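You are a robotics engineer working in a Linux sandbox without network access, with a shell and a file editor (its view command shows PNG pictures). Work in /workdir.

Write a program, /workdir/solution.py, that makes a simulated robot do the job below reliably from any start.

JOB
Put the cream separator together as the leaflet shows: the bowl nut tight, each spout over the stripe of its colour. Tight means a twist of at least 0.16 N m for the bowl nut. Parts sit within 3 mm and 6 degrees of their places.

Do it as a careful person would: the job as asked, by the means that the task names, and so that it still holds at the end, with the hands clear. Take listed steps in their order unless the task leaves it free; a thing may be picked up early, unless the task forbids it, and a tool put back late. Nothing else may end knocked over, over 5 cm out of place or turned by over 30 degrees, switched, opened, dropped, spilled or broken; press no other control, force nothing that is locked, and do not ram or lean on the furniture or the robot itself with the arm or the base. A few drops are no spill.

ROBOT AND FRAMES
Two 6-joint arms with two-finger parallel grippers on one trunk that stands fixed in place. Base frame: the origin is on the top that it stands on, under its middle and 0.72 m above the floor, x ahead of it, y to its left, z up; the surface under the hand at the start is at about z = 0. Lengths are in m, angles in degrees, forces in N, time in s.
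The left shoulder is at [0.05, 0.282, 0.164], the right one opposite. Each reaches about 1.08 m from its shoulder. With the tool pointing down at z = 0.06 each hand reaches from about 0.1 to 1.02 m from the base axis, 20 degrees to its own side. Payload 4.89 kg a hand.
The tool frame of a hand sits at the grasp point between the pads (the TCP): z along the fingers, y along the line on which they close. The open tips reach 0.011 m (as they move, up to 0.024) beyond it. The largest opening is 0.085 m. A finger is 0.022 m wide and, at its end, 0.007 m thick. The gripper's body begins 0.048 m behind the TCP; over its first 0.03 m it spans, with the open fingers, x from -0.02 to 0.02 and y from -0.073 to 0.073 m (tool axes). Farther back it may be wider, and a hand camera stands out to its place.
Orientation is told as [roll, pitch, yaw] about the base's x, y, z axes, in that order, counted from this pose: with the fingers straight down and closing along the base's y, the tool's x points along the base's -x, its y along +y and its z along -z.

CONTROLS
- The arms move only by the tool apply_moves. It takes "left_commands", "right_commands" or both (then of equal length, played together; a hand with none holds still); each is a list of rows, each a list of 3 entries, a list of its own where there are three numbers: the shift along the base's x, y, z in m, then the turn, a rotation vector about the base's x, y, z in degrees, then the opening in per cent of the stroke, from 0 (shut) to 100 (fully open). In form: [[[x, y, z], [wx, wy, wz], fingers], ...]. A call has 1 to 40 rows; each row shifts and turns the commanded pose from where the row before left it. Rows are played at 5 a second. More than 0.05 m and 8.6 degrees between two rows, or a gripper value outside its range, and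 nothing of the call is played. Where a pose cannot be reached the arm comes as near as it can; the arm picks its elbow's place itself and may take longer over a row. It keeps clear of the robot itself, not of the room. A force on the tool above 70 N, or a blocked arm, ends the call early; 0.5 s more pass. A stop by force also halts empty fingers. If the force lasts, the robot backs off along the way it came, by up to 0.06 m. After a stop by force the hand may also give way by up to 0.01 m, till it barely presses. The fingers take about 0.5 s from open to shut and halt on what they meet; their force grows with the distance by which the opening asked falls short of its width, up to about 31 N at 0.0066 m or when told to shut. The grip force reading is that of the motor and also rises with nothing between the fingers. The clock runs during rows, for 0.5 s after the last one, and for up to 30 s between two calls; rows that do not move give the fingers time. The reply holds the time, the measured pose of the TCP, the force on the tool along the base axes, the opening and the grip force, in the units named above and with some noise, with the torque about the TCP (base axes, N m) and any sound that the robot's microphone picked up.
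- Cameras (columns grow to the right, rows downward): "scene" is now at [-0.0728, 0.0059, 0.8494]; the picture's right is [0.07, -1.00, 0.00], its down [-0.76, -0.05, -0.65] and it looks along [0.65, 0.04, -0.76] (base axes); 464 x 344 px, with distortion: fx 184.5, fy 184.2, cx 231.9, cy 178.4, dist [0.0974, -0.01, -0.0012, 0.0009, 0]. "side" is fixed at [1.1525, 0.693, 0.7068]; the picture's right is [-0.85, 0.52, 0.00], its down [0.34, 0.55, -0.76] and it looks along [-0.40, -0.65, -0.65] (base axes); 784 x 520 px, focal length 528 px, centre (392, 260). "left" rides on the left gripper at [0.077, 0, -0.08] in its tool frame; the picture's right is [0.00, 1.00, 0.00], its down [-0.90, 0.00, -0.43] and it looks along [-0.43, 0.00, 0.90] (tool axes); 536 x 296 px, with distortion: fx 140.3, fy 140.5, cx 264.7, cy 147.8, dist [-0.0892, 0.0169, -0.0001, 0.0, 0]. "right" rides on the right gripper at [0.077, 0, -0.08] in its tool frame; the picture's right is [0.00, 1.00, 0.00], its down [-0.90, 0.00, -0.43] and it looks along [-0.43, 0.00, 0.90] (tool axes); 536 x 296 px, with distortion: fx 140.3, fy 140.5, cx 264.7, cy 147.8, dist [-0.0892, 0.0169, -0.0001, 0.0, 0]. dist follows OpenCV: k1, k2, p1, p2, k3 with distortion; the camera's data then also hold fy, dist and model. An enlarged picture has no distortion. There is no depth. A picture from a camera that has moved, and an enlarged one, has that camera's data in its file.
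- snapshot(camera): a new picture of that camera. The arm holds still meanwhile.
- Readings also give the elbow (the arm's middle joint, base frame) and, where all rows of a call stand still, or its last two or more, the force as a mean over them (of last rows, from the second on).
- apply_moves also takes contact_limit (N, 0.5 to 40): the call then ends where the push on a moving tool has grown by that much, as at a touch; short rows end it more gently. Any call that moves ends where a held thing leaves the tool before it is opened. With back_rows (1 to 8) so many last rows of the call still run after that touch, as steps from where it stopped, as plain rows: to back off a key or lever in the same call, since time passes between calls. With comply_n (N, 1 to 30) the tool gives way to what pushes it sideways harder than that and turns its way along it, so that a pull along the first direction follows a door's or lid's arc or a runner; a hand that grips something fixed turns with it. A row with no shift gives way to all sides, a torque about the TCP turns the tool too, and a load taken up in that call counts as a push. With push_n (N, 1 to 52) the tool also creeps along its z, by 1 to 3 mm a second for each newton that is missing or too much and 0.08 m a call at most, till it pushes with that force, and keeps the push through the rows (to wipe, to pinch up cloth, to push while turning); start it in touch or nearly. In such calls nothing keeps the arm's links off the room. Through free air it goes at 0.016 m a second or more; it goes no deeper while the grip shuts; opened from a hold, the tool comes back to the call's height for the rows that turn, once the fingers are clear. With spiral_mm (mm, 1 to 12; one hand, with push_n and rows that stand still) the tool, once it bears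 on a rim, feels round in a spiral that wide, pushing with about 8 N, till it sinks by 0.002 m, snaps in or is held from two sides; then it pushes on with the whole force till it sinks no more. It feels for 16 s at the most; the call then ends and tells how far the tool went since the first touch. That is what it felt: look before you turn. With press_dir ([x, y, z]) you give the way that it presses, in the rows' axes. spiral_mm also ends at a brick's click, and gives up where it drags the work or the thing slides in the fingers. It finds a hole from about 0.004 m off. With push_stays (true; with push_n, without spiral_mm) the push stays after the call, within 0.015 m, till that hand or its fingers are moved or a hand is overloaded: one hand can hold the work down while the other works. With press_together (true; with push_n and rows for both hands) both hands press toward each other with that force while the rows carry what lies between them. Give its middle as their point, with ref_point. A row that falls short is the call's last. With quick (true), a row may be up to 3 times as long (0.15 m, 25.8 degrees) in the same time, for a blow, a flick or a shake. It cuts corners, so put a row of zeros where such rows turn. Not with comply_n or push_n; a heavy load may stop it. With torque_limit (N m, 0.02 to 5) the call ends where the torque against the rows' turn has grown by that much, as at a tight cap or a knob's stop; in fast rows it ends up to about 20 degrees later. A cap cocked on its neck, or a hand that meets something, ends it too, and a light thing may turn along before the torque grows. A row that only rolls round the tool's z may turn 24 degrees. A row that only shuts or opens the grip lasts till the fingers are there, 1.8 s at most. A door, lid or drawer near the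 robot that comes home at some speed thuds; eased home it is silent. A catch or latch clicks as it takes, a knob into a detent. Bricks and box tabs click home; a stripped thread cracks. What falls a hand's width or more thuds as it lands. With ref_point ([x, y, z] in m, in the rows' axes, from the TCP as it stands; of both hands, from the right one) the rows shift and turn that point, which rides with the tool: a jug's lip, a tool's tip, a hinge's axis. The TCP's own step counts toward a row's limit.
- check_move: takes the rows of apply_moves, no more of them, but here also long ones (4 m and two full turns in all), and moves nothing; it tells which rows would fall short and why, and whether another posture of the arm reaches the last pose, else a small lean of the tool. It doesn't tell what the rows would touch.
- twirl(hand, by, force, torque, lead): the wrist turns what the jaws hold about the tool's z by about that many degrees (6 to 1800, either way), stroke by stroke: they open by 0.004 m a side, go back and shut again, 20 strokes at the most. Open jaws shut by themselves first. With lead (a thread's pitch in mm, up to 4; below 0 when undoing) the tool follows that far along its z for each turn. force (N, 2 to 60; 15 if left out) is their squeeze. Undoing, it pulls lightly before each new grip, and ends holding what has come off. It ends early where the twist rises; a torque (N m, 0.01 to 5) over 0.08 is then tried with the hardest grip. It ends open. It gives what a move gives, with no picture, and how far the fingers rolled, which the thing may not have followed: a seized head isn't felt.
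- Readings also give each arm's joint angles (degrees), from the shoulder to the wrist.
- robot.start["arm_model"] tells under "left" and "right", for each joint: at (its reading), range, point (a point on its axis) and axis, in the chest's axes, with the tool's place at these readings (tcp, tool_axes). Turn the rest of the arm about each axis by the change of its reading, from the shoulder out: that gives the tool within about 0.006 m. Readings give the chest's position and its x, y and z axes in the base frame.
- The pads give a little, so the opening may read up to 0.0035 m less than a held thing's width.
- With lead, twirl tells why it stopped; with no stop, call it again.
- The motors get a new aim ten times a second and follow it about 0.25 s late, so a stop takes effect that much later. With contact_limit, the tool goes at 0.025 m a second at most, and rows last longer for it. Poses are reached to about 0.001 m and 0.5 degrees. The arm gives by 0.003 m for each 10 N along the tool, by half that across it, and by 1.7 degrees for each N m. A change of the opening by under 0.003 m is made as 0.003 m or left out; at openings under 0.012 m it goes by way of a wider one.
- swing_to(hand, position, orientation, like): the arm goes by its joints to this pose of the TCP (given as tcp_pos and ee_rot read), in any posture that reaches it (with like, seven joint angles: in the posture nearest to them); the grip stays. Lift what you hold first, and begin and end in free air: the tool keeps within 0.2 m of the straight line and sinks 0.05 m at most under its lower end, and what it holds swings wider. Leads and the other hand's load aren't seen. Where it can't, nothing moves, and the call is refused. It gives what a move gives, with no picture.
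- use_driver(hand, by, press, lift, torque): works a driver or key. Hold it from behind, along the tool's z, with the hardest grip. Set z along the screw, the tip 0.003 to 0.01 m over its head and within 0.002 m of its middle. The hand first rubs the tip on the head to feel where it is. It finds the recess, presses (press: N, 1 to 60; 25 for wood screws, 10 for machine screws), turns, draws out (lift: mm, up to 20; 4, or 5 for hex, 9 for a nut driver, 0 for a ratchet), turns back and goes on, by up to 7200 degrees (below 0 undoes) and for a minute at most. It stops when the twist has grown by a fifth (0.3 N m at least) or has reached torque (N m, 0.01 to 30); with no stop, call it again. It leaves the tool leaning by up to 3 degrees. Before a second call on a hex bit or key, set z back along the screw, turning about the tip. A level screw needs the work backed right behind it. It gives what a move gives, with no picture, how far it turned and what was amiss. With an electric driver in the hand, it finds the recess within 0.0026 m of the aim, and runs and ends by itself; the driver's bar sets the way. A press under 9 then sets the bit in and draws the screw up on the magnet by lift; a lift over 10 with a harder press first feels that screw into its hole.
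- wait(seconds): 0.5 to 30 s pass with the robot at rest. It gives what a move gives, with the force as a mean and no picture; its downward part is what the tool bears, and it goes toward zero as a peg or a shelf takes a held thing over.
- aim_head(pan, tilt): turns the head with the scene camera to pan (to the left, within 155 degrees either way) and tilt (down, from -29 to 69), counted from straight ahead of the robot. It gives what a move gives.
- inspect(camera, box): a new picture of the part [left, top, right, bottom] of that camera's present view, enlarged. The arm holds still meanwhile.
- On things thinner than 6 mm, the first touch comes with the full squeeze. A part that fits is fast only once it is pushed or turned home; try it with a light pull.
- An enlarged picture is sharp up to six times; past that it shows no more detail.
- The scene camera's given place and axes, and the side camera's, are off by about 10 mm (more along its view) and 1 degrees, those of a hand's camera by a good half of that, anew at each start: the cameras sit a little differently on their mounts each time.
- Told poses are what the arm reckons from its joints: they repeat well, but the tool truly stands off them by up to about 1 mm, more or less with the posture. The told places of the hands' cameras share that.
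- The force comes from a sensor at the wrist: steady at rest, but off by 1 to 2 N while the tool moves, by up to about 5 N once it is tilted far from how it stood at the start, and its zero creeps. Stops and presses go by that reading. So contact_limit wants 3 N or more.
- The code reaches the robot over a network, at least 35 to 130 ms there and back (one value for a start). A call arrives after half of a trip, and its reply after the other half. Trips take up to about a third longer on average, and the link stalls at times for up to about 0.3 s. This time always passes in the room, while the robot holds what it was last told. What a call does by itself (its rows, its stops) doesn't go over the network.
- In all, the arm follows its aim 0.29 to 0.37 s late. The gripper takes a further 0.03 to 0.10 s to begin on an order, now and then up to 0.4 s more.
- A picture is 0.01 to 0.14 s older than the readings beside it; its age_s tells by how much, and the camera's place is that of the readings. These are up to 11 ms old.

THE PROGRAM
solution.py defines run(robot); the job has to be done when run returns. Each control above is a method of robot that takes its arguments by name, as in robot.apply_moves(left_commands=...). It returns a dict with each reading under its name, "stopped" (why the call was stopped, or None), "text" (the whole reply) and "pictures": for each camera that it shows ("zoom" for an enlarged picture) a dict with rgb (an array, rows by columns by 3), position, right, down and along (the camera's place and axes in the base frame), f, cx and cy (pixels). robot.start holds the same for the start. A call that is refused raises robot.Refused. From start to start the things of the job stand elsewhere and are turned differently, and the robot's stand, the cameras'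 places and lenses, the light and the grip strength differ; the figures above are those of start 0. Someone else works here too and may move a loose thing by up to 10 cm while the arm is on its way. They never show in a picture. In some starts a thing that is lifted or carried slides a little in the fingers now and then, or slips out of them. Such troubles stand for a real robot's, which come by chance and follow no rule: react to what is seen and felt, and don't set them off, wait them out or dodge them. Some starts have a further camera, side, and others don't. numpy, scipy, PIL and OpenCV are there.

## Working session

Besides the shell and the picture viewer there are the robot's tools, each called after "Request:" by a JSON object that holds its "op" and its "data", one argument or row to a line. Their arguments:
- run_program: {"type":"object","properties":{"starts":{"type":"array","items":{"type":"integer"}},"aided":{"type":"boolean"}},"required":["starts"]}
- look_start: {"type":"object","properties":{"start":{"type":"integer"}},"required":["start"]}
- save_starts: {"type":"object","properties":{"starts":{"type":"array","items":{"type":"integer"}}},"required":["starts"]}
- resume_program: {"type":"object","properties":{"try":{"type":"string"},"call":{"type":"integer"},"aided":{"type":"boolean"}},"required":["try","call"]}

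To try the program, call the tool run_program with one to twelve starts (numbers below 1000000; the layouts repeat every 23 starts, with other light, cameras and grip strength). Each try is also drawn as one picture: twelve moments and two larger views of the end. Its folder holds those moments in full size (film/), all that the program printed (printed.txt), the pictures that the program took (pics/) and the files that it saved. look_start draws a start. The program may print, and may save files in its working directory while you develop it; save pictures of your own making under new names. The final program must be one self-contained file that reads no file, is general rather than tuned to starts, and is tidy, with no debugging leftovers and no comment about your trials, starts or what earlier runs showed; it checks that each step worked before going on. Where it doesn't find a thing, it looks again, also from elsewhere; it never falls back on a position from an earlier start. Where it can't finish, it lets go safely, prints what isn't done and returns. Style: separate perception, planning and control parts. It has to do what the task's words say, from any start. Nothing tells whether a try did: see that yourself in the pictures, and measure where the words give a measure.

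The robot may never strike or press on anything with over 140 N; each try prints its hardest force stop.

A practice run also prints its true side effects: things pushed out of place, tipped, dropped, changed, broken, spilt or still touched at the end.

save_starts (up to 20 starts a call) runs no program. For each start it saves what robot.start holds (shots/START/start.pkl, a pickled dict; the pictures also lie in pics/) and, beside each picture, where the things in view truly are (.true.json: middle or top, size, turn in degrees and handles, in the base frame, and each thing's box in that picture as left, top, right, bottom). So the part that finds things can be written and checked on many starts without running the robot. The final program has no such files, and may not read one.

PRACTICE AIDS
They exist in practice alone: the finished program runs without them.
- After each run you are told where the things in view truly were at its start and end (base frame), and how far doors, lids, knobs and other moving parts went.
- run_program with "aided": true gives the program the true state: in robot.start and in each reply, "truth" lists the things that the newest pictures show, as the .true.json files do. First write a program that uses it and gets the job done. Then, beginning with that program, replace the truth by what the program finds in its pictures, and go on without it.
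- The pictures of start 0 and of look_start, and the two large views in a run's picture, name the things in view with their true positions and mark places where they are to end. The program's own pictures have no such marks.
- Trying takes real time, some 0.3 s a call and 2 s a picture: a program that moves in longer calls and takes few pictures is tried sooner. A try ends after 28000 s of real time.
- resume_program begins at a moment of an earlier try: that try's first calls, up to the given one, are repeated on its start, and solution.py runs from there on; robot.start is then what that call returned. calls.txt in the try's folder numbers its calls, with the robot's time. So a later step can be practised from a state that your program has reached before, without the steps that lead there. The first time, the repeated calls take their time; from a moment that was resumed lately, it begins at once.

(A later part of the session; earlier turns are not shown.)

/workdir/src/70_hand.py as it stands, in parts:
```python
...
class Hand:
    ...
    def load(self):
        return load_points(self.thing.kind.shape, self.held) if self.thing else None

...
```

```bash
cd /workdir && cat src/70_hand.py src/75_crew.py
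```

```text
# --------------------------------------------------------------------------- control: one hand

TOUCH = 4.0


class Trouble(Exception):
    """Something went otherwise than planned."""


class Hand:
    """An arm with its gripper and camera. While it holds a thing, held is that thing's pose in the tool's frame.
    Its haven is where its last free travel ended."""

    def __init__(self, robot, side, readings):
        self.robot, self.side, self.readings = robot, side, readings
        self.arm = Arm(readings["arm_model"][side], np.array(readings["chest position"]))
        self.lens = readings["pictures"][side]
        self.told_camera = self.pose.inverse() * View(self.lens).told
        self.mount, self.opening, self.haven = Pose(), STROKE, self.pose
        self.thing = self.held = self.way = None

    def reading(self, name):
        return np.array(self.readings[f"{self.side}_{name}"])

    @property
    def pose(self):
        turned = Rotation.from_euler("xyz", self.reading("ee_rot"), degrees=True).as_matrix()
        return Pose(self.reading("tcp_pos"), turned @ DOWN)

    @property
    def width(self):
        return float(self.reading("gripper_width"))

    @property
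    def load(self):
        return load_points(self.thing.kind.shape, self.held) if self.thing else None

    def call(self, control, **arguments):
        try:
            reply = getattr(self.robot, control)(**arguments)
        except self.robot.Refused as refusal:
            raise Trouble(f"the robot refused {control}: {refusal}") from refusal
        self.readings.update(reply)
        if self.thing:
            self.thing.pose = self.pose * self.held
        return reply

    def send(self, poses, **limits):
        rows = [[(b.p - a.p).tolist(), Rotation.from_matrix(b.R @ a.R.T).as_rotvec(degrees=True).tolist(),
                 100 * self.opening / STROKE] for a, b in zip(poses, poses[1:])]
        return self.call("apply_moves", **{f"{self.side}_commands": rows}, **limits)

    @property
    def leans(self):
        return any("leant" in line and self.side in line for line in self.readings["text"].splitlines())

    def shy_back(self, poses):
        """Goes back along the poses that the hand came by, and gives the arm a wider berth from now on."""
        reached = int(np.argmin([self.pose.apart(pose) for pose in poses]))
        self.send([self.pose, *self.path(poses[reached::-1], 0.05, 0)[:40]])
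        self.arm.berth += 0.005

    def play(self, path, **limits):
        """Moves through the poses of a path, one to a row. Returns whether a limit ended it."""
        poses = [self.pose, *path]
        for first in range(0, len(path), 40):
            leant, stretch = self.leans, poses[first:first + 41]
            reply = self.send(stretch, **limits)
            if self.thing and not self.grips(self.way.grip, 0.005):
                self.thing.lost, self.thing = True, None
                raise Trouble("it slipped out of the fingers")
            if self.leans and not leant:
                self.shy_back(stretch)
                raise Trouble(f"the {self.side} arm brushed against something")
            if reply["stopped"] and limits and "asked" in reply["stopped"]:
                return True
            if reply["stopped"] or "out of reach" in reply["text"]:
                raise Trouble(f"the {self.side} arm stopped short: {reply['stopped'] or 'out of reach'}")
        return False

    def path(self, goals, step, pause):
        """The poses along straight lines from goal to goal, with some rows at rest at each corner."""
        path = [self.pose]
        for goal in goals:
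            path += path[-1:] * pause * (len(path) > 1) + self.arm.glide(path[-1], goal, step)
        return path[1:] + path[-1:]

    def go(self, *goals, step=0.045):
        self.play(self.path(goals, step, 2))

    def feel(self, *goals):
        """Moves slowly, and returns whether it touched something on its way."""
        return self.play(self.path(goals, 0.005, 1), contact_limit=TOUCH)

    def rise(self, height):
        self.go(self.pose.raised(height), step=0.02)

    def roll(self, degrees, lead=0.0, step=20, **limits):
        """Turns about the upright, rising by a lead for each turn. Returns whether a limit ended it."""
        start, count = self.pose, int(abs(degrees) / step - 1e-6) + 1
        path = [Pose(start.p + UP * lead * turned / 360, turn("z", turned) @ start.R)
                for turned in np.linspace(0, degrees, count + 1)[1:]]
        return self.play(path, **limits)

    def fingers(self, opening):
        if opening != self.opening:
            self.opening = opening
            self.play([self.pose])

    def grips(self, grip, tolerance=0.003):
        """Whether the fingers stand as they do on a part in that grip."""
        return max(0.0015, grip.width - tolerance - 0.001) < self.width < grip.width + tolerance

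    @property
    def twist(self):
        """The torque with which the tool is turned back about the upright."""
        return float(self.reading("moment")[2])

    def pictures(self, *groups):
        """An enlarged picture of each group of points that is in the camera's view."""
        views = []
        for points in groups:
            q = (self.pose * self.told_camera * self.mount).into(points)
            flat, (k1, k2) = q[:, :2] / np.maximum(q[:, 2:], 0.02), self.lens.get("dist", (0, 0))[:2]
            square = np.minimum((flat ** 2).sum(1, keepdims=True), 5)
            uv = flat * (1 + k1 * square + k2 * square ** 2) * self.lens["f"] + [self.lens["cx"], self.lens["cy"]]
            size = np.shape(self.lens["rgb"])[1::-1]
            low, high = np.clip(uv.min(0) - 5, 0, size), np.clip(uv.max(0) + 6, 0, size)
            if (high - low).min() >= 10 and q[:, 2].max() > 0.02:
                reply = self.call("inspect", camera=self.side, box=[int(x) for x in (*low, *high)])
                views.append(View(reply["pictures"]["zoom"], self.mount, self.pose, self.width))
        return views
# --------------------------------------------------------------------------- control: travelling and looking

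SHOULDER_LOOKOUTS = (Pose((0.34, -0.15, 0.38), tool_axes(-100, 12)), Pose((0.36, -0.2, 0.36), tool_axes(-60, 0)))
LEAFLET_LOOKOUTS = (Pose((0.62, -0.28, 0.38), tool_axes(165, 15)), Pose((0.68, -0.22, 0.36), tool_axes(150, 20)))
BY_SHOULDER = Block((0.14, -0.42, 0.1), (0.30, -0.1, 0.16))
BY_LEAFLET = Block((0.35, -0.75, 0), (0.7, 0.1, 0.28))
TABLE = Block((0.46, -0.68, 0), (1.04, 0.55, 0.05))
STRIPS = (("right", -0.30, -0.44), ("right", -0.12, -0.12), ("left", 0.06, 0.06), ("left", 0.33, 0.33))
TILES = ((0.64, 0.34, 5, (0.62, 0.80)), (0.84, 0.30, 20, (0.90,)))
CALIBRATION = ((0, 0.27), (-120, 0.17), (0, 0.16), (120, 0.17), (160, 0.25))


def square(spot, reach):
    """The region on the table within some reach of a spot."""
    return Block((spot[0] - reach, spot[1] - reach, 0), (spot[0] + reach, spot[1] + reach, 0.05))


class Crew:
    """The two hands on their ways through free space."""

    def __init__(self, robot, scene):
        readings = dict(robot.start)
        self.hands = {side: Hand(robot, side, readings) for side in OTHER}
        self.planner = Planner(scene, {side: hand.arm for side, hand in self.hands.items()})

    def travel(self, hand, goal, opening=None):
        """Takes a hand to a pose, or as low over it as there is room. Returns whether there was a way."""
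        other = self.hands[OTHER[hand.side]]
        room, load = self.planner.beside(other.side, other.pose).room(hand.side, hand.thing), hand.load
        width = opening or hand.width
        end = room.above(goal, {width}, load)
        for origin in (hand.pose, hand.haven) if gap(hand.pose.p, hand.haven.p) < 0.05 else (hand.pose,):
            start = room.above(origin, {hand.width, width}, load)
            corners = start and end and room.route(start, end, width, load)
            if corners:
                if hand.pose.apart(start) > 0.001:
                    hand.go(start, step=0.02)
                hand.fingers(opening or hand.opening)
                hand.go(*corners)
                hand.haven = end
                return True
        return False

    def is_parked(self, side):
        return np.linalg.norm(self.hands[side].pose.p - PARKS[side].p) < 0.005

    def park(self, side):
        return self.is_parked(side) or self.travel(self.hands[side], PARKS[side])

    def bring(self, side, goal, opening=STROKE):
        """Parks the other hand and takes this one to a pose. Returns whether there was a way."""
        return self.park(OTHER[side]) and self.travel(self.hands[side], goal, opening)


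class Scout:
    """Takes the pictures that keep the scene up to date."""

    def __init__(self, crew, scene):
        self.crew, self.scene = crew, scene

    def views_from(self, side, lookout, *groups):
        return self.crew.hands[side].pictures(*groups) if self.crew.bring(side, lookout) else []

    def views_of(self, points, target, distance, turned, sides=OTHER, pitch=0):
        """A picture of some points, by the hand that looks down best on a target; none if neither gets there."""
        offers = []
        for side in sides:
            vantage = self.crew.planner.room(side).vantage(self.crew.hands[side].told_camera, target, distance, turned, pitch)
            if vantage:
                offers.append((vantage[1] + 15 * self.crew.is_parked(side), side, vantage[0]))
        views = (self.views_from(side, tool, points) for _, side, tool in sorted(offers))
        return next(filter(None, views), [])

    def views_round(self, region, distance, turns):
        """Pictures of a region (a block) from several sides."""
        target = (region.low + region.high) / 2
        return [view for turned in turns for view in self.views_of(region.corners, target, distance, turned)]

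    def survey(self, offset=0.0):
        """Pictures of the whole table, for each hand."""
        views = {side: [] for side in OTHER}
        for (side, y, strip), (x, z, pitch, tiles) in product(STRIPS, TILES):
            groups = [Block((tile - 0.11, strip - 0.19, 0), (tile + 0.11, strip + 0.19, 0.05)).corners for tile in tiles]
            views[side] += self.views_from(side, Pose((x, y + offset, z), tool_axes(0, pitch)), *groups)
        return views

    def find_furniture(self):
        """Finds what stands in the right arm's way, and returns the pictures of the dasher and of the leaflet."""
        dasher_views, leaflet_views = [], []
        for lookout in SHOULDER_LOOKOUTS:
            dasher_views += self.views_from("right", lookout, BY_SHOULDER.corners)
            if self.scene.mark_dasher(dasher_views, BY_SHOULDER):
                break
        for lookout in LEAFLET_LOOKOUTS:
            leaflet_views += self.views_from("right", lookout, BY_LEAFLET.corners)
            if self.scene.mark_leaflet(leaflet_views):
                return dasher_views, leaflet_views
        raise Trouble("the leaflet does not stand in sight, and may lie on the parts")

    def calibrate(self, hand):
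        """Finds how a hand's camera sits, from pictures of the stand; returns those."""
        stand, views = self.scene.stack[0], []
        points = drum(stand.pose.p - UP * 0.005, 0.085, 0.09)
        for turned, distance in CALIBRATION:
            views += self.views_of(points, stand.pose.p + UP * 0.07, distance, turned, [hand.side])
        if len(views) < 3:
            raise Trouble(f"the {hand.side} hand cannot look at the stand from all sides")
        hand.mount, stand.pose = calibrate(views, BASE, stand.pose, hand.mount)
        return views

    def take_stock(self):
        """Finds the furniture, the stand with its stripes, and the parts."""
        scene, hands = self.scene, self.crew.hands
        for hand in hands.values():
            hand.rise(0.39 - hand.pose.p[2])
        dasher_views, leaflet_views = self.find_furniture()
        views = {side: [] for side in OTHER}
        for offset in (0.0, 0.05):
            views = {side: views[side] + more for side, more in self.survey(offset).items()}
            if scene.mark_stand(views["left"] + views["right"], TABLE):
                break
        else:
            raise Trouble("the stand is not in sight")
        close = self.calibrate(hands["left"]) + self.calibrate(hands["right"])
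        for side, group in (*views.items(), ("right", dasher_views + leaflet_views)):
            for view in group:
                view.mount(hands[side].mount)
        scene.mark_dasher(dasher_views, BY_SHOULDER)
        scene.mark_leaflet(leaflet_views)
        views = views["left"] + views["right"]
        scene.add_waiting(views, ON_BOARD, TABLE)
        scene.mark_board(views)
        for kind in filter(scene.lacks, (*ON_BOARD, stopper)):
            self.discover(kind, views, Block(scene.board.p + PLANK.low - [0.09, 0, 0], scene.board.p + PLANK.high))
        scene.stripes = find_stripes(close, scene.stack[0].pose, scene.solids())
        for turned in (60, -60, 150):
            if not scene.stripes:
                close += self.views_of(scene.stack[0].points, scene.stack[0].middle, 0.2, turned)
                scene.stripes = find_stripes(close, scene.stack[0].pose, scene.solids())
        if not scene.stripes:
            raise Trouble("the stripes on the stand cannot be made out")

    def single_out(self, thing, views, region):
        """Whether a close look at one of its likeliest places in a region shows a lost thing."""
        for guess in self.scene.strays(views, thing, region)[:3]:
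            middle = guess.pose.out(thing.kind.body.middle)
            close = self.views_round(square(middle, thing.kind.shape.radius + 0.012), 0.19, (0, 120))
            for found in self.scene.strays(close + views, thing, square(middle, 0.02))[:1]:
                if found.support > 1.2 * SEEN and found.count > 3 * ENOUGH_EDGE:
                    thing.pose, thing.lost = found.pose, False
                    return True
        return False

    def discover(self, kind, views, region):
        """Looks in a region for a thing that has not been seen yet."""
        thing = Thing(kind, self.scene.board, lost=True)
        if self.single_out(thing, views, region):
            self.scene.add(thing)

    def find(self, thing):
        """Looks for a lost thing: round its last place from several sides, then all over the table."""
        near = square(thing.middle, 0.14)
        if gap(thing.middle, self.scene.stack[0].middle) > 0.06:
            thing.pose = thing.pose.raised(BOARD - thing.points[:, 2].min())
        views = self.views_round(near, 0.28, (0, 120, -120))
        if len(thing.misses_here) > 1 or not self.single_out(thing, views, near):
            self.single_out(thing, sum(self.survey().values(), views), TABLE)
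        for other in self.scene.neighbours(thing, 0.12):
            other.lost = self.scene.confirm(views, other) is False

    def is_seated(self, thing, step, hand=None):
        """Whether pictures show a thing on its seat; it then counts to the stack. A hand that has just set it
        there looks first."""
        seat = self.scene.seat(step)
        points = seat.out(thing.kind.shape.skin)
        points = np.vstack([points, points + UP * 0.01])
        views = hand.pictures(points) if hand else []
        if views and self.scene.take_seat(views, thing, step):
            return True
        for turned in (90, -90, 0):
            thing.pose, thing.lost = seat, True
            views += self.views_of(points, seat.out(thing.kind.shape.middle), 0.22, turned, pitch=25)
            if len(views) > 1 and self.scene.take_seat(views, thing, step):
                return True
        return False

    def recover(self, step):
        """Looks for the things that are lost or were never seen. Returns whether the step's part has fallen
        onto its seat; one of several alike is looked for on the table first."""
        if self.scene.lacks(step.kind):
            self.discover(step.kind, sum(self.survey(0.05).values(), []), TABLE)
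        sought = []
        while thing := next((thing for thing in self.scene.loose if thing.lost and thing not in sought), None):
            sought.append(thing)
            by_seat = thing.kind is step.kind and gap(thing.pose.p, self.scene.seat(step).p) < 0.04
            if by_seat and thing.kind.count > 1:
                self.find(thing)
            if by_seat and thing.lost and self.is_seated(thing, step):
                return True
            if thing.lost:
                self.find(thing)
        return False

    def check(self, hand, thing):
        """Sets a thing's place right by a close picture; it must still be there."""
        if self.scene.confirm(hand.pictures(thing.points), thing) is False:
            thing.lost = True
            raise Trouble(f"the {thing.kind.name} is not where it was")

    def check_round(self, hand, thing):
        """Makes sure, from where a hand is, that the things round a thing have not been moved."""
        views = hand.pictures(drum(thing.middle * [1, 1, 0], 0.18, 0.05))
        for other in self.scene.neighbours(thing, 0.19):
            place = other.pose
            if self.scene.confirm(views, other) is False and self.scene.confirm(hand.pictures(other.points), other) is False:
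                other.lost = True
                raise Trouble(f"the {other.kind.name} has been moved")
            if other.pose.apart(place) < 0.004:
                other.pose = place
```

```bash
cd /workdir && cat src/80_fitter.py src/90_job.py build.py dev/tail.py tmp/x_drop.py
```

```text
# --------------------------------------------------------------------------- control: fitting the parts

NUDGES = [np.zeros(3)] + [level(degrees) * far for far, first in ((0.0012, 0), (0.0024, 30))
                          for degrees in np.array([0, 180, 120, 300, 240, 60]) + first]
OVER_MOUTH = 0.006
SPRING = 0.0013
SNUG, TIGHT, WELL_TIGHT = 0.07, 0.2, 0.31


class Fitter:
    """Picks parts up, sets them in their places and tightens the nut."""

    def __init__(self, crew, scout, scene):
        self.crew, self.scout, self.scene, self.planner = crew, scout, scene, crew.planner
        self.snug = False

    def bring(self, side, goal, opening):
        if not self.crew.bring(side, goal, opening):
            raise Trouble(f"the {side} hand has no free way")
        return self.crew.hands[side]

    @staticmethod
    def lower(hand, tool):
        """Brings a hand over a pose and down to it; returns whether it touched something."""
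        over = Pose((*tool.p[:2], max(tool.p[2], hand.pose.p[2])), tool.R)
        return hand.feel(over, tool) if hand.pose.apart(over) > 0.001 else hand.feel(tool)

    def grasp(self, hand, tool, grip):
        """Lowers the open hand to a pose and shuts it on what should be there."""
        if hand.pose.apart(tool) > 0.0008 and self.lower(hand, tool) and hand.pose.p[2] > tool.p[2] + 0.002:
            raise Trouble("the fingers met something on their way")
        hand.fingers(grip.squeeze)
        if not hand.grips(grip):
            width = hand.width
            hand.fingers(grip.opening)
            raise Trouble(f"the fingers shut to {width / MM:.0f} mm, not to {grip.width / MM:.0f} mm")

    def pick(self, thing, way):
        hand, planned = self.bring(way.side, way.pick.hover, way.grip.opening), thing.pose
        self.scout.check(hand, thing)
        self.scout.check_round(hand, thing)
        if planned.apart(thing.pose) > 0.004 and not self.planner.stop(way.side, thing, way.grip, thing.pose, way.hold):
            raise Trouble("it stands otherwise than it seemed to")
        hover, tool = hand.pose.p[2], thing.pose * way.hold
        over = tool.raised(max(0.02, thing.points[:, 2].max() - tool.out(way.point)[2] + way.grip.depth + 0.008))
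        if hover > over.p[2] + 0.02:
            if self.lower(hand, over):
                raise Trouble("the hand met something on its way")
            self.scout.check(hand, thing)
        try:
            self.grasp(hand, thing.pose * way.hold, way.grip)
        except Trouble:
            thing.misses.append(Pose(hand.pose.out(way.point), hand.pose.R))
            raise
        hand.thing, hand.held, hand.way = thing, way.hold.inverse(), way
        hand.rise(hover - hand.pose.p[2])
        return hand

    def sight_stack(self, hand, step, views=()):
        mouth = self.scene.seat(step).raised(step.mouth - step.seat).p
        views = [*views, *hand.pictures(drum(mouth - UP * 0.03, 0.03 if step.onto is foot else 0.05, 0.03))]
        self.scene.sight_stack(views, mouth, [thing.solid for thing in self.scene.loose])

    def preview(self, way):
        """Looks at the stack with the empty hand, from about where that is going to hold the part."""
        yaw, pitch, _ = tool_angles(way.place.tool.R)
        if self.crew.bring(way.side, Pose(way.place.tool.p + UP * 0.05, tool_axes(yaw, np.clip(pitch, -20, 20))), way.grip.opening):
            self.sight_stack(self.crew.hands[way.side], way.step)

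    def sight_load(self, hand):
        """Sets right by a picture how the thing sits in the fingers, and returns that picture."""
        views = hand.pictures(hand.thing.points)
        found = find_held(views, hand.thing, hand.pose, hand.width, hand.way.point, self.scene.solids(hand.thing))
        if found.support > SEEN and found.count > ENOUGH_EDGE:
            hand.held, hand.thing.pose = hand.pose.inverse() * found.pose, found.pose
        return views

    def aim(self, hand, way):
        """The tool's pose that has the held thing on its seat, and how far over that it has to let go."""
        goal, R = self.scene.seat(way.step), way.place.tool.R
        axis = (R @ hand.held.R)[:, 2]
        share = max(0.0, 1 - way.grip.slack / max(angle(axis, goal.axis), 0.001))
        R = between(axis, axis + share * (goal.axis - axis)) @ R
        if hand.thing.kind.has_tube:
            R = turn("z", wrap(goal.yaw - Pose(R=R @ hand.held.R).yaw)) @ R
        tool = Pose(goal.p - R @ hand.held.p, R)
        room = self.planner.room(hand.side, hand.thing)
        for drop in np.arange(way.place.drop, 1.5 * way.grip.drop + 1e-6, 0.002):
            if room.clearance(tool.raised(drop), way.grip.opening, None, CLOSE) > -0.002:
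                return tool, drop
        raise Trouble("it has slid too far in the fingers")

    def line_up(self, hand, way, height):
        """Brings the held thing to a height over its seat, till the pictures show it there."""
        for look in range(4):
            views = self.sight_load(hand)
            if look and not way.step.blind:
                self.sight_stack(hand, way.step, views)
            tool, drop = self.aim(hand, way)
            tool = tool.raised(max(height, drop + 0.002))
            if look and hand.pose.apart(tool) < 0.0025:
                return
            if self.lower(hand, tool):
                hand.rise(0.01)

    def carry(self, hand, way):
        if not self.crew.travel(hand, way.place.hover):
            raise Trouble("there is no free way to carry it")

    @staticmethod
    def release(hand, way, pose):
        thing, hand.thing = hand.thing, None
        if not way.place.drop:
            hand.rise(SPRING)
        hand.fingers(way.grip.opening)
        thing.pose = squared(thing.kind, pose)
        hand.rise(max(0.02, hand.haven.p[2] - hand.pose.p[2]))

    def insert(self, hand, way):
        """Carries the held thing to its seat, feels it in and lets go."""
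        self.carry(hand, way)
        height = OVER_MOUTH + way.step.mouth - way.step.seat
        for nudge in NUDGES:
            self.line_up(hand, way, height)
            tool, drop = self.aim(hand, way)
            touched = self.lower(hand, tool.shifted(nudge).raised(drop or -0.004))
            if not touched or hand.pose.p[2] < tool.p[2] + drop + 0.003:
                break
            hand.rise(tool.p[2] + height - hand.pose.p[2] + 0.001)
        else:
            raise Trouble("it does not go into its place")
        if way.step.screw:
            hand.roll(-way.step.screw, THREAD_LEAD, torque_limit=SNUG)
        self.release(hand, way, self.scene.seat(way.step))

    def set_down(self, hand, way):
        """Carries the held thing to a place of rest, sets it down by touch and looks how it lies.
        One that is left leaning tips over, and has to be found anew."""
        thing, hand.held = hand.thing, way.hold.inverse()
        self.carry(hand, way)
        self.lower(hand, way.place.tool.raised(0 if way.place.drop else -0.002))
        self.release(hand, way, way.goal)
        thing.lost = way.goal.tilt > UPRIGHT and thing.kind is not stopper
        if not thing.lost:
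            self.scout.check(hand, thing)

    def move(self, thing, way):
        """Takes a thing the way that is planned for it, and makes sure that it gets there."""
        if way.step and way.step.blind:
            self.preview(way)
        hand = self.pick(thing, way)
        if not way.step:
            self.set_down(hand, way)
            return
        self.insert(hand, way)
        if not self.scout.is_seated(thing, way.step, hand):
            raise Trouble("it does not sit right")

    def let_go(self):
        """Frees both hands; what one of them carries is set down on the board."""
        for hand in self.crew.hands.values():
            if hand.thing:
                way = self.planner.refuge(hand.thing, hand.way, hand.haven)
                if not way:
                    raise Trouble("there is no place to set it down")
                self.set_down(hand, way)
            elif hand.opening < hand.width - 0.002:
                hand.fingers(min(STROKE, hand.width + 0.015))

    @staticmethod
    def wind_back(hand, end):
        """Lets go of the nut and rolls back to the end of the wrist's range."""
        hand.fingers(nut.grips[0].width + 0.009)
        hand.roll(end - hand.arm.posture(hand.pose)[1], step=23)

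    @staticmethod
    def draw_tight(hand, rest):
        """Turns a snug nut on by small steps, till it is well tight or the fingers slide on it. Returns the
        torque that two readings bear out."""
        twists = [0.0, 0.0]
        while len(twists) < 26 and twists[-2] < WELL_TIGHT and sum(twist > TIGHT for twist in twists) < 5:
            hand.roll(-10, THREAD_LEAD)
            twists = sorted([*twists, hand.twist - rest])
        return twists[-2]

    def screw(self, hand, place):
        """Turns the nut down stroke by stroke, and on till it is tight. Returns the torque that it reached."""
        end = hand.arm.roll_range - 10
        for _ in range(16):
            self.wind_back(hand, end)
            rest = hand.twist
            self.grasp(hand, Pose(place, hand.pose.R), nut.grips[0])
            twist = self.draw_tight(hand, (rest + hand.twist) / 2) if self.snug else 0.0
            if twist > TIGHT:
                return twist
            self.snug = twist > SNUG or hand.roll(-end - hand.arm.posture(hand.pose)[1], THREAD_LEAD, torque_limit=SNUG)
            place = (*place[:2], hand.pose.p[2])
        raise Trouble("the nut turns without getting tight")

    def tighten(self):
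        """One hand holds the bowl by its hood while the other turns the nut tight."""
        hood_thing, nut_thing = self.scene.stack[-2:]
        plan = self.planner.tightening(nut_thing, hood_thing)
        if not plan:
            raise Trouble("there is no room to hold the bowl")
        side, hold, turning = plan
        holder = self.bring(side, hold.hover, STROKE)
        self.grasp(holder, hold.tool, HOOD_HOLD)
        turner = self.crew.hands[OTHER[side]]
        if not self.crew.travel(turner, turning.hover, nut.grips[0].opening):
            raise Trouble("there is no free way to the nut")
        twist = self.screw(turner, turning.tool.p)
        nut_thing.pose = nut_thing.pose.raised(turner.pose.p[2] - turning.tool.p[2])
        turner.fingers(nut.grips[0].opening)
        turner.rise(0.04)
        self.crew.park(turner.side)
        holder.fingers(STROKE)
        holder.go(hold.hover, step=0.02)
        if twist < TIGHT:
            raise Trouble(f"the nut reached only {twist:.2f} N m")
# --------------------------------------------------------------------------- the job

ATTEMPTS = 9


class Job:
    """Works through the leaflet's steps, and tries anew whatever goes wrong."""

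    def __init__(self, robot):
        self.scene = Scene()
        self.crew = Crew(robot, self.scene)
        self.scout = Scout(self.crew, self.scene)
        self.fitter = Fitter(self.crew, self.scout, self.scene)
        self.tight = False

    def insist(self, task, action):
        """Repeats an action till it says that the task is done."""
        for _ in range(ATTEMPTS):
            try:
                self.fitter.let_go()
                if action():
                    return
            except Trouble as trouble:
                print(f"{task}: {trouble}")
        raise Trouble(f"{task} failed again and again")

    def fetch_ahead(self, step):
        """Moves a later part to a better place, if the growing stack is about to put it out of easy reach."""
        planner = self.crew.planner
        for later in STEPS[STEPS.index(step) + 1:] if self.tight else ():
            for thing in [thing for thing in self.scene.parts(later) if not thing.lost]:
                direct = planner.fitting(thing, later)
                risk = direct.risk if direct else np.inf
                way = risk > CHANCY and planner.relay(thing, later, risk - EASY)
                if way:
                    self.fitter.move(thing, way)

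    def fit(self, step):
        """Fits a step's part, or else moves it or a neighbour so that it can be taken up for that."""
        if self.scout.recover(step):
            return True
        self.fetch_ahead(step)
        things, planner = [thing for thing in self.scene.parts(step) if not thing.lost], self.crew.planner
        if not things:
            raise Trouble("it is not in sight")
        moves = ((thing, way) for thing in things if (way := planner.advancing(thing, step)))
        move = next(moves, None) or planner.clearing(things[0], step)
        if not move:
            things[0].lost = True
            things[0].misses.append(Pose(things[0].middle))
            raise Trouble("no hand can take it from where it is")
        self.fitter.move(*move)
        return move[1].step

    def tighten(self):
        self.fitter.tighten()
        self.tight = True
        return True

    def assemble(self):
        if not self.scene.stack:
            self.scout.take_stock()
        while len(self.scene.stack) <= len(STEPS):
            step = STEPS[len(self.scene.stack) - 1]
            if self.scene.stack[-1].kind is nut and not self.tight:
                self.insist("tightening the nut", self.tighten)
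            else:
                self.insist(f"fitting the {step.kind.name}", lambda: self.fit(step))

    def withdraw(self):
        try:
            self.fitter.let_go()
            for side in OTHER:
                self.crew.park(side)
        except Trouble as trouble:
            print(f"withdrawing the hands: {trouble}")

    def report(self):
        undone = [f"the {step.kind.name} is not fitted" for step in STEPS[max(len(self.scene.stack) - 1, 0):]]
        undone += ["the nut is not tight"] * (not self.tight)
        print(f"Not done: {'; '.join(dict.fromkeys(undone))}." if undone else "The separator is together.")


def run(robot):
    job = Job(robot)
    try:
        job.assemble()
    except Trouble as trouble:
        print(f"Giving up: {trouble}")
    job.withdraw()
    job.report()
"usage: build.py [final] [resume=runs/NNN_startS:TAG] [stop=N] [exp=file]"
import glob,sys,re
opt=dict(a.split('=') if '=' in a else (a,1) for a in sys.argv[1:])
txt='\n\n'.join(open(f).read().strip('\n')+'\n' for f in sorted(glob.glob('/workdir/src/*.py')))
if 'final' not in opt:
    res=None
    if 'resume' in opt:
        d,tag=opt['resume'].split(':'); res=f'/workdir/{d}/c/{tag}.pkl'
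        print([l for l in open(f'/workdir/{d}/dev.txt') if f'==== {tag} ' in l])
    txt+=f"\nRESUME={res!r}; STOP_AT={opt.get('stop')}; EXPERIMENT={('/workdir/'+opt['exp']) if 'exp' in opt else None!r}\n"+open('/workdir/dev/tail.py').read()
compile(txt,'solution.py','exec'); open('/workdir/solution.py','w').write(txt); print(len(txt.split('\n')),'lines')


# ======== DEV TAIL (not part of the final program)
import sys, types, pickle, time, io, traceback
_mod = types.ModuleType('sol'); sys.modules['sol'] = _mod
for _k, _v in list(globals().items()):
    if isinstance(_v, type) and _v.__module__ == __name__: _v.__module__ = 'sol'; setattr(_mod, _k, _v)
_G = globals()
_NAMED = {id(v): k for k, v in _G.items() if isinstance(v, (Kind, Shape))}
_NAMED.update({id(s): ('step', i) for i, s in enumerate(STEPS)})
class _P(pickle.Pickler):
    def persistent_id(s, o):
        if isinstance(o, View): return ('view', o.n, o.told.inverse() * o.camera)
        return _NAMED.get(id(o))
class _U(pickle.Unpickler):
    views = {}
    def persistent_load(s, k):
        if isinstance(k, str): return _G[k]
        if k[0] == 'step': return STEPS[k[1]]
        pic, tool, w = pickle.load(open(f'{s.dir}/v/{k[1]}.pkl', 'rb')); v = View(pic, k[2], tool, w); v.n = k[1]; return v
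def _dump(o, path): _P(open(path, 'wb')).dump(o)
def _load(path):
    u = _U(open(path, 'rb')); u.dir = path.rsplit('/', 2)[0]; return u.load()
class _D: calls = 0; t = 0.0; truth = {}; nv = 0; nl = 0; log = None; job = None
def _log(*a):
    if _D.log: print(f'{_D.calls:4d} {_D.t:6.1f}', *a, file=_D.log, flush=True)
def _mm(v): return '(' + ','.join(f'{x * 1000:.1f}' for x in v) + ')'
def _name(shape): return _NAMED.get(id(shape), 'STACK')
_TRUE = dict(FOOT='bowl foot', RING='rubber ring', DISTRIBUTOR='brass distributor', DISC='cone disc', TOP_CONE='green top cone', HOOD='bowl hood', NUT='bowl nut',
             CHAMBER='float chamber', FLOAT='tin float', TANK='milk tank', STOPPER='tap stopper', MILK_SPOUT='blue milk spout', CREAM_SPOUT='yellow cream spout')
def _vs_truth(shape, pose):
    mid = pose.out(shape.middle); ts = [t for t in _D.truth if t['name'] == _TRUE.get(_name(shape))]
    if not ts: return ''
    t = min(ts, key=lambda t: np.linalg.norm(mid - t['centre']))
    return f" | true{_mm(np.array(t['centre']) - mid)} tilt {t['tilt']}" + (f" yaw {t['yaw']}" if 'SPOUT' in _name(shape) else '')
class _Robot:
    def __init__(s, robot, start): s.r = robot; s.start = start; s.Refused = robot.Refused
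    def __getattr__(s, name):
        def f(**k):
            r = getattr(s.r, name)(**k); _D.calls += 1; _D.t = r.get('time', _D.t)
            if r.get('truth') and name == 'inspect': _D.truth = r['truth']
            odd = [l[:160] for l in r['text'].split('\n') if not l.startswith(('left_', 'right_', 'time', 'chest', 'head', 'left joints', 'right joints', 'stops so', 'hardest'))]
            if name == 'apply_moves':
                side = [x for x in k if x.endswith('commands')][0].split('_')[0]; rows = k[side + '_commands']
                R = Rotation.from_euler('xyz', r[side + '_ee_rot'], degrees=True).as_matrix() @ DOWN
                _log(f"    {side[0]} {len(rows)}{'c' * ('contact_limit' in k)}{'t' * ('torque_limit' in k)} {_mm(r[side + '_tcp_pos'])} {np.round(tool_angles(R), 1)} w{r[side + '_gripper_width'] * 1000:.1f} F{r[side + '_contact_force']} Mz{r[side + '_moment'][2]}",
                     'STOP' if r['stopped'] else '', *[l for l in odd if 'asked' not in l])
                if 'leant' in r['text']: print('LEANT', _D.calls, [l for l in odd if 'leant' in l])
            return r
        return f
def _patch():
    import os
    os.makedirs('v', exist_ok=True); os.makedirs('l', exist_ok=True); os.makedirs('c', exist_ok=True); _D.log = open('dev.txt', 'w')
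    init = View.__init__
    def vinit(s, picture, mount=None, tool=None, width=0.085):
        init(s, picture, mount, tool, width); _D.nv += 1; s.n = _D.nv
        if tool is not None: pickle.dump((dict(picture), tool, width), open(f'v/{s.n}.pkl', 'wb'))
    View.__init__ = vinit
    def note(who, views, shape, poses, a, k, f):
            _D.nl += 1; _dump((who, views, shape, poses, a, k, f), f'l/{_D.nl}.pkl'); ref = poses[len(poses) // 2]
            if who == 'take_seat': ref = ref.raised(-.007)
            _log(f"  L{_D.nl} {who} {_name(shape)} s{f.support:.2f} n{f.count} d{_mm(f.pose.p - ref.p)} a{angle(f.pose.axis, ref.axis):.1f} tilt{f.pose.tilt:.1f}"
                 + (f' yaw{f.pose.yaw:.1f}' if 'SPOUT' in _name(shape) else '') + _vs_truth(shape, f.pose))
    loc = _G['locate']
    def locate(views, shape, poses, *a, **k):
        f = loc(views, shape, poses, *a, **k); who = sys._getframe(1).f_code.co_name
        if who == 'locate_part': return f
        if who == 'fit_lying_stopper': who = 'confirm' if sys._getframe(2).f_code.co_name == 'confirm' and a[0][0] == .003 else 'calibrate'
        if who != 'calibrate':
            note(who, views, shape, poses, a, k, f)
        return f
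    _G['locate'] = locate
    lp = _G['locate_part']
    def locate_part(views, kind, poses, *a):
        f = lp(views, kind, poses, *a); note(sys._getframe(1).f_code.co_name, views, kind.shape, poses, a, {}, f); return f
    _G['locate_part'] = locate_part
    def wrap_(cls, name, show):
        old = getattr(cls, name)
        def new(s, *a, **k):
            t = time.process_time(); r = old(s, *a, **k); txt = show(s, r, *a)
            if txt: _log(name, txt, f'[{time.process_time() - t:.1f}s]')
            return r
        setattr(cls, name, new)
    def way(s, w, thing, *a):
        return f"{thing.kind.name} " + (f"{w.side} {np.round(tool_angles(w.pick.tool.R))}>{np.round(tool_angles(w.place.tool.R))} from {_mm(w.start.p)} t{w.start.tilt:.0f}>{w.goal.tilt:.0f} drop {w.place.drop:.3f} c{w.pick.cost:.1f},{w.place.cost:.1f}" if w else 'NONE')
    for n in ('fitting', 'relay', 'refuge'): wrap_(Planner, n, way)
    wrap_(Planner, 'clearing', lambda s, r, *a: way(s, r[1], r[0]) if r else 'NONE')
    _dt = Fitter.draw_tight; Fitter.draw_tight = staticmethod(lambda h, rest: (lambda r: (_log('twist', f'{r:.3f}'), r)[1])(_dt(h, rest)))
    wrap_(Scout, 'calibrate', lambda s, r, h: f"{h.side} {len(r)} views {_mm(h.mount.p)} base {_mm(s.scene.stack[0].pose.p)}")
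    wrap_(Scene, 'confirm', lambda s, r, v, th, *a: r is not True and f'{th.kind.name} {r}')
    def strays(s, r, v, th, region):
        _D.nl += 1; _dump(('search', v, s, th, region), f'l/{_D.nl}.pkl')
        return f'L{_D.nl} {th.kind.name} {len(v)}v ' + ' ; '.join(f's{f.support:.2f} n{f.count} {_mm(f.pose.p)} tilt {f.pose.tilt:.0f}' + (_vs_truth(th.kind.shape, f.pose) if k == 0 else '') for k, f in enumerate(r[:3]))
    wrap_(Scene, 'strays', strays)
    wrap_(Scout, 'take_stock', lambda s, r: f"stripes {list(s.scene.stripes.values())} missing {[k.name for k in (*ON_BOARD, stopper) if s.scene.lacks(k)]} furniture "
          + ' '.join(_mm(p.p - s.scene.stack[0].pose.p) for p in list(s.scene.furniture.values())[:2]) + ' stopper ' + ' '.join(_mm(t.middle) + f'{t.pose.tilt:.0f}' for t in s.scene.loose if t.kind is stopper))
    ins = Job.insist
    def insist(s, task, action):
        n = len(s.scene.stack) - 1; tag = f"{n}{'t' if task.startswith('tight') else ''}"
        _dump(dict(scene=vars(s.scene), tight=s.tight, calls=_D.calls, hands={k: (h.mount, h.opening, h.lens, h.told_camera) for k, h in s.crew.hands.items()}), f'c/{tag}.pkl')
        _log(f'==== {tag} {task}')
        if STOP_AT is not None and n >= STOP_AT: raise Trouble('dev stop')
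        return ins(s, task, action)
    Job.insist = insist
    tinit = Trouble.__init__
    def trouble(s, text): tinit(s, text); _log('!!!!', text)
    Trouble.__init__ = trouble
def run(robot):
    _patch(); start = robot.start
    if RESUME:
        ck = _load(RESUME); start = {**pickle.load(open(RESUME.rsplit('/', 2)[0] + '/c/start.pkl', 'rb')), **{k: v for k, v in robot.start.items() if k != 'pictures'}}; _D.calls = ck['calls']
    pickle.dump(dict(start), open('c/start.pkl', 'wb'))
    job = _D.job = Job(_Robot(robot, start))
    if RESUME:
        vars(job.scene).update(ck['scene']); job.tight = ck['tight']
        for k, h in job.crew.hands.items(): h.mount, h.opening, h.lens, h.told_camera = ck['hands'][k]
    try:
        if EXPERIMENT: exec(open(EXPERIMENT).read(), _G); experiment(job); return
        job.assemble()
    except Trouble as trouble: print(f"Giving up: {trouble}")
    except Exception: traceback.print_exc(file=sys.stdout)
    job.withdraw(); job.report(); print(f'dev: {_D.calls} calls, {_D.t:.0f} s, cpu {time.process_time():.0f}')
def experiment(job):
    scene, planner, crew, scout, fitter = job.scene, job.crew.planner, job.crew, job.scout, job.fitter
    scout.take_stock(); scout.check_round = lambda *a: None
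    rng = np.random.default_rng(int(abs(scene.stack[0].pose.p[0]) * 1e7)); out = []
    names = {**_TRUE}; order = [top_cone, disc, disc, distributor, disc, foot, nut, hood, ring, disc, tin_float, chamber, cream_spout, milk_spout, tank]
    for kind in order:
        things = [t for t in scene.loose if t.kind is kind and not getattr(t, 'done', 0)]
        if not things: continue
        thing = things[rng.integers(len(things))]; thing.done = 1; step = next(s for s in STEPS if s.kind is kind)
        way = planner.transfer(thing, thing.pose, Pose(scene.stack[0].pose.p + UP * .13, turn('z', scene.stripes.get(kind, 0))), step)
        if not way: print(kind.name, 'no way'); continue
        try:
            hand = fitter.pick(thing, way); origin = way.start.p; carried = rng.random() < .3
            to = hand.pose.shifted([*rng.normal(0, .004, 2), -rng.uniform(0, .04)])
            if carried: to = Pose(hand.pose.p + (way.place.hover.p + UP * .05 - hand.pose.p) * rng.uniform(.3, .7), hand.pose.R)
            to = Pose(to.p, to.R @ turn('y', rng.normal(0, 4)) @ turn('x', rng.normal(0, 2)))
            hand.go(to); spot = thing.middle * [1, 1, 0]; height = thing.pose.p[2]; at = thing.pose
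            hand.thing = None; hand.fingers(way.grip.width + .005); hand.rise(.03)
            near = Block(spot - [0.14, 0.14, 0], spot + [0.14, 0.14, 0.05]); views = []; truths = []
            for turned in (0, 120, -120):
                views += scout.views_of(near.corners, spot, 0.3, turned); truths += _D.truth
            name = _TRUE[_name(kind.shape)]; known = [t.middle for t in scene.loose if t is not thing and t.kind is kind]
            ts = [t for t in truths if t['name'] == name and all(np.linalg.norm(k - t['centre']) > .012 for k in known)]
            t = min(ts, key=lambda t: gap(t['centre'], spot), default=None)
            print(f"{kind.name:15s} {'carry' if carried else 'lift '} h{height:.2f}", t and f"off {gap(t['centre'], spot) * 1000:.0f} z{t['centre'][2] * 1000:.0f} tilt {t['tilt']}")
            _dump(dict(scene=vars(scene), thing=thing, at=at, views=views, truth=t, truths=truths, calls=_D.calls), f'c/drop{len(out)}.pkl'); out.append(t)
            if t: thing.pose = Pose(np.array(t['centre']) - kind.shape.middle)
            else: scene.loose.remove(thing)
        except Trouble as e:
            print(kind.name, 'trouble', e); h = crew.hands[way.side]; h.thing = None; h.fingers(way.grip.opening); h.rise(.08)
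```

```bash
cd /workdir && ls runs/026_start58 runs/026_start58/pics; ls runs | tail -30; ls shots
```

```text
runs/026_start58:
pics

runs/026_start58/pics:
000_left.json
000_left.png
000_right.json
000_right.png
000_scene.json
000_scene.png
000_side.json
000_side.png
023_start35
023_start38
023_start39
023_start42
023_start51
023_start53
023_start56
023_start57
023_start60
023_start63
023_start64
024_start39
024_start47
024_start48
024_start49
024_start50
024_start53
024_start54
024_start55
024_start56
024_start57
024_start59
024_start61
025_start48
025_start49
025_start50
025_start55
025_start59
025_start63
026_start58
0
1
10
11
12
13
14
15
16
17
18
19
2
3
4
5
7
8
9
```

View /workdir/runs/026_start58/pics/000_side.png

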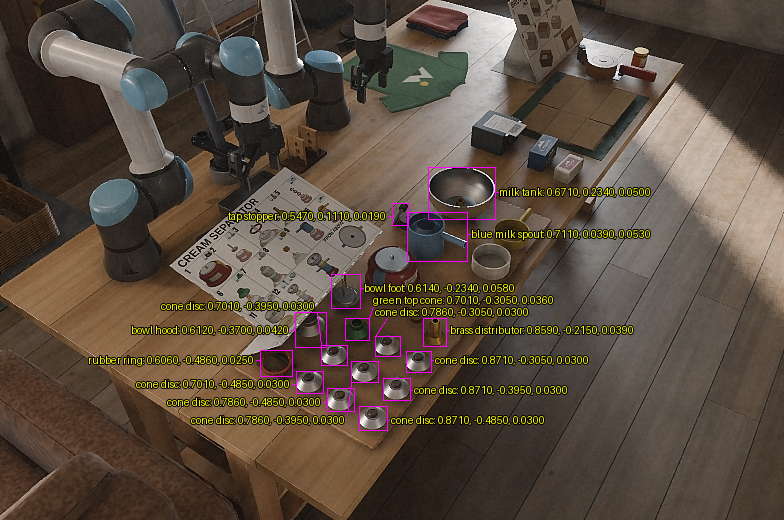

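View /workdir/runs/026_start58/pics/000_right.png

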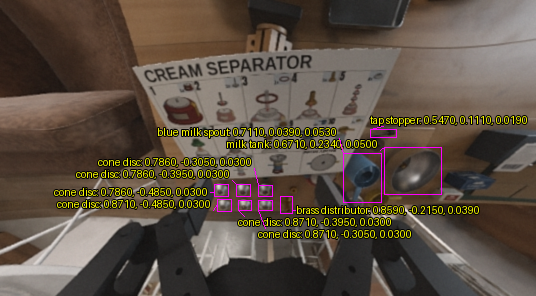

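View /workdir/start0/pics/000_side.png

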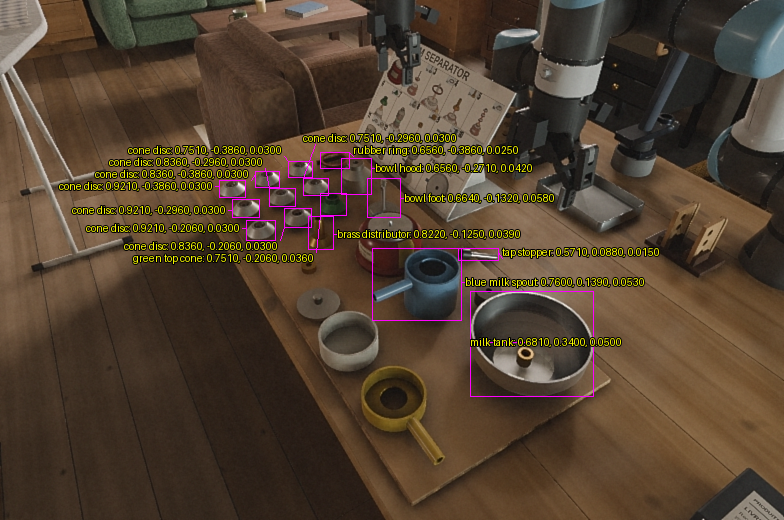

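```bash
cd /workdir && ls shots/12 shots/12/pics 2>/dev/null; python3 - <<'E'
import json,glob
for f in sorted(glob.glob('shots/12/**/*.true.json',recursive=True)):
    d=json.load(open(f)); 
    th = d if isinstance(d,list) else d.get('things',d)
    print(f,[t['name'] for t in th] if isinstance(th,list) else th.keys())
    for t in th:
        if 'leaflet' in t['name'] or t['name'] in ('bowl hood','bowl foot','rubber ring'): print('   ',t)
E
grep -rl "leaflet" runs/*/c/*.pkl 2>/dev/null | head -3; ls runs/023_start35 runs/023_start35/film; cat runs/023_start35/printed.txt | head -30
```

```text
shots/12:
pics
start.pkl

shots/12/pics:
000_left.json
000_left.png
000_left.true.json
000_right.json
000_right.png
000_right.true.json
000_scene.json
000_scene.png
000_scene.true.json
000_side.json
000_side.png
000_side.true.json
shots/12/pics/000_left.true.json ['bowl foot', 'brass distributor', 'cone disc', 'cone disc', 'rubber ring', 'cone disc', 'cone disc', 'cone disc', 'bowl hood', 'cone disc', 'cone disc', 'cone disc', 'milk tank', 'green top cone', 'blue milk spout', 'tap stopper']
    {'name': 'bowl foot', 'centre': [0.614, -0.234, 0.058], 'size': [0.072, 0.072, 0.096], 'yaw': -3.0, 'tilt': 0, 'foot_top_z': [0.01, 0.106]}
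    {'name': 'rubber ring', 'centre': [0.606, -0.486, 0.025], 'size': [0.071, 0.071, 0.005], 'yaw': 90.0, 'tilt': 0, 'foot_top_z': [0.022, 0.027]}
    {'name': 'bowl hood', 'centre': [0.612, -0.37, 0.042], 'size': [0.071, 0.071, 0.064], 'yaw': 90.0, 'tilt': 0, 'foot_top_z': [0.01, 0.074]}
shots/12/pics/000_right.true.json ['bowl foot', 'brass distributor', 'cone disc', 'cone disc', 'rubber ring', 'cone disc', 'cone disc', 'cone disc', 'bowl hood', 'cone disc', 'cone disc', 'cone disc', 'milk tank', 'green top cone', 'blue milk spout', 'tap stopper']
    {'name': 'bowl foot', 'centre': [0.614, -0.234, 0.058], 'size': [0.072, 0.072, 0.096], 'yaw': -3.0, 'tilt': 0, 'foot_top_z': [0.01, 0.106]}
    {'name': 'rubber ring', 'centre': [0.606, -0.486, 0.025], 'size': [0.071, 0.071, 0.005], 'yaw': 90.0, 'tilt': 0, 'foot_top_z': [0.022, 0.027]}
    {'name': 'bowl hood', 'centre': [0.612, -0.37, 0.042], 'size': [0.071, 0.071, 0.064], 'yaw': 90.0, 'tilt': 0, 'foot_top_z': [0.01, 0.074]}
shots/12/pics/000_scene.true.json ['bowl foot', 'brass distributor', 'cone disc', 'cone disc', 'rubber ring', 'cone disc', 'cone disc', 'cone disc', 'bowl hood', 'cone disc', 'cone disc', 'cone disc', 'milk tank', 'green top cone', 'blue milk spout', 'tap stopper']
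    {'name': 'bowl foot', 'centre': [0.614, -0.234, 0.058], 'size': [0.072, 0.072, 0.096], 'yaw': -3.0, 'tilt': 0, 'foot_top_z': [0.01, 0.106]}
    {'name': 'rubber ring', 'centre': [0.606, -0.486, 0.025], 'size': [0.071, 0.071, 0.005], 'yaw': 90.0, 'tilt': 0, 'foot_top_z': [0.022, 0.027]}
    {'name': 'bowl hood', 'centre': [0.612, -0.37, 0.042], 'size': [0.071, 0.071, 0.064], 'yaw': 90.0, 'tilt': 0, 'foot_top_z': [0.01, 0.074]}
shots/12/pics/000_side.true.json ['bowl foot', 'brass distributor', 'cone disc', 'cone disc', 'rubber ring', 'cone disc', 'cone disc', 'cone disc', 'bowl hood', 'cone disc', 'cone disc', 'cone disc', 'milk tank', 'green top cone', 'blue milk spout', 'tap stopper']
    {'name': 'bowl foot', 'centre': [0.614, -0.234, 0.058], 'size': [0.072, 0.072, 0.096], 'yaw': -3.0, 'tilt': 0, 'foot_top_z': [0.01, 0.106], 'box': [388, 193, 421, 233]}
    {'name': 'rubber ring', 'centre': [0.606, -0.486, 0.025], 'size': [0.071, 0.071, 0.005], 'yaw': 90.0, 'tilt': 0, 'foot_top_z': [0.022, 0.027], 'box': [334, 156, 364, 175]}
    {'name': 'bowl hood', 'centre': [0.612, -0.37, 0.042], 'size': [0.071, 0.071, 0.064], 'yaw': 90.0, 'tilt': 0, 'foot_top_z': [0.01, 0.074], 'box': [356, 168, 388, 206]}
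runs/023_start35:
c
calls.txt
dev.txt
film
film.png
l
pics
printed.txt
solution.py
v

runs/023_start35/film:
00_0s.png
01_12s.png
02_31s.png
03_43s.png
04_64s.png
05_79s.png
06_127s.png
07_143s.png
08_175s.png
09_199s.png
10_239s.png
11_265s.png
fitting the bowl foot: the bowl foot is not where it was
fitting the bowl foot: it is not in sight
fitting the bowl foot: no hand can take it from where it is
fitting the bowl foot: the left arm stopped short: out of reach
fitting the bowl foot: the left arm stopped short: out of reach
fitting the bowl foot: the left arm stopped short: out of reach
fitting the bowl foot: the left arm stopped short: out of reach
Giving up: fitting the bowl foot failed again and again
Not done: the bowl foot is not fitted; the rubber ring is not fitted; the distributor is not fitted; the cone disc is not fitted; the green top cone is not fitted; the bowl hood is not fitted; the bowl nut is not fitted; the blue spout is not fitted; the yellow spout is not fitted; the float chamber is not fitted; the float is not fitted; the milk tank is not fitted; the stopper is not fitted; the nut is not tight.
dev: 137 calls, 265 s, cpu 73
```

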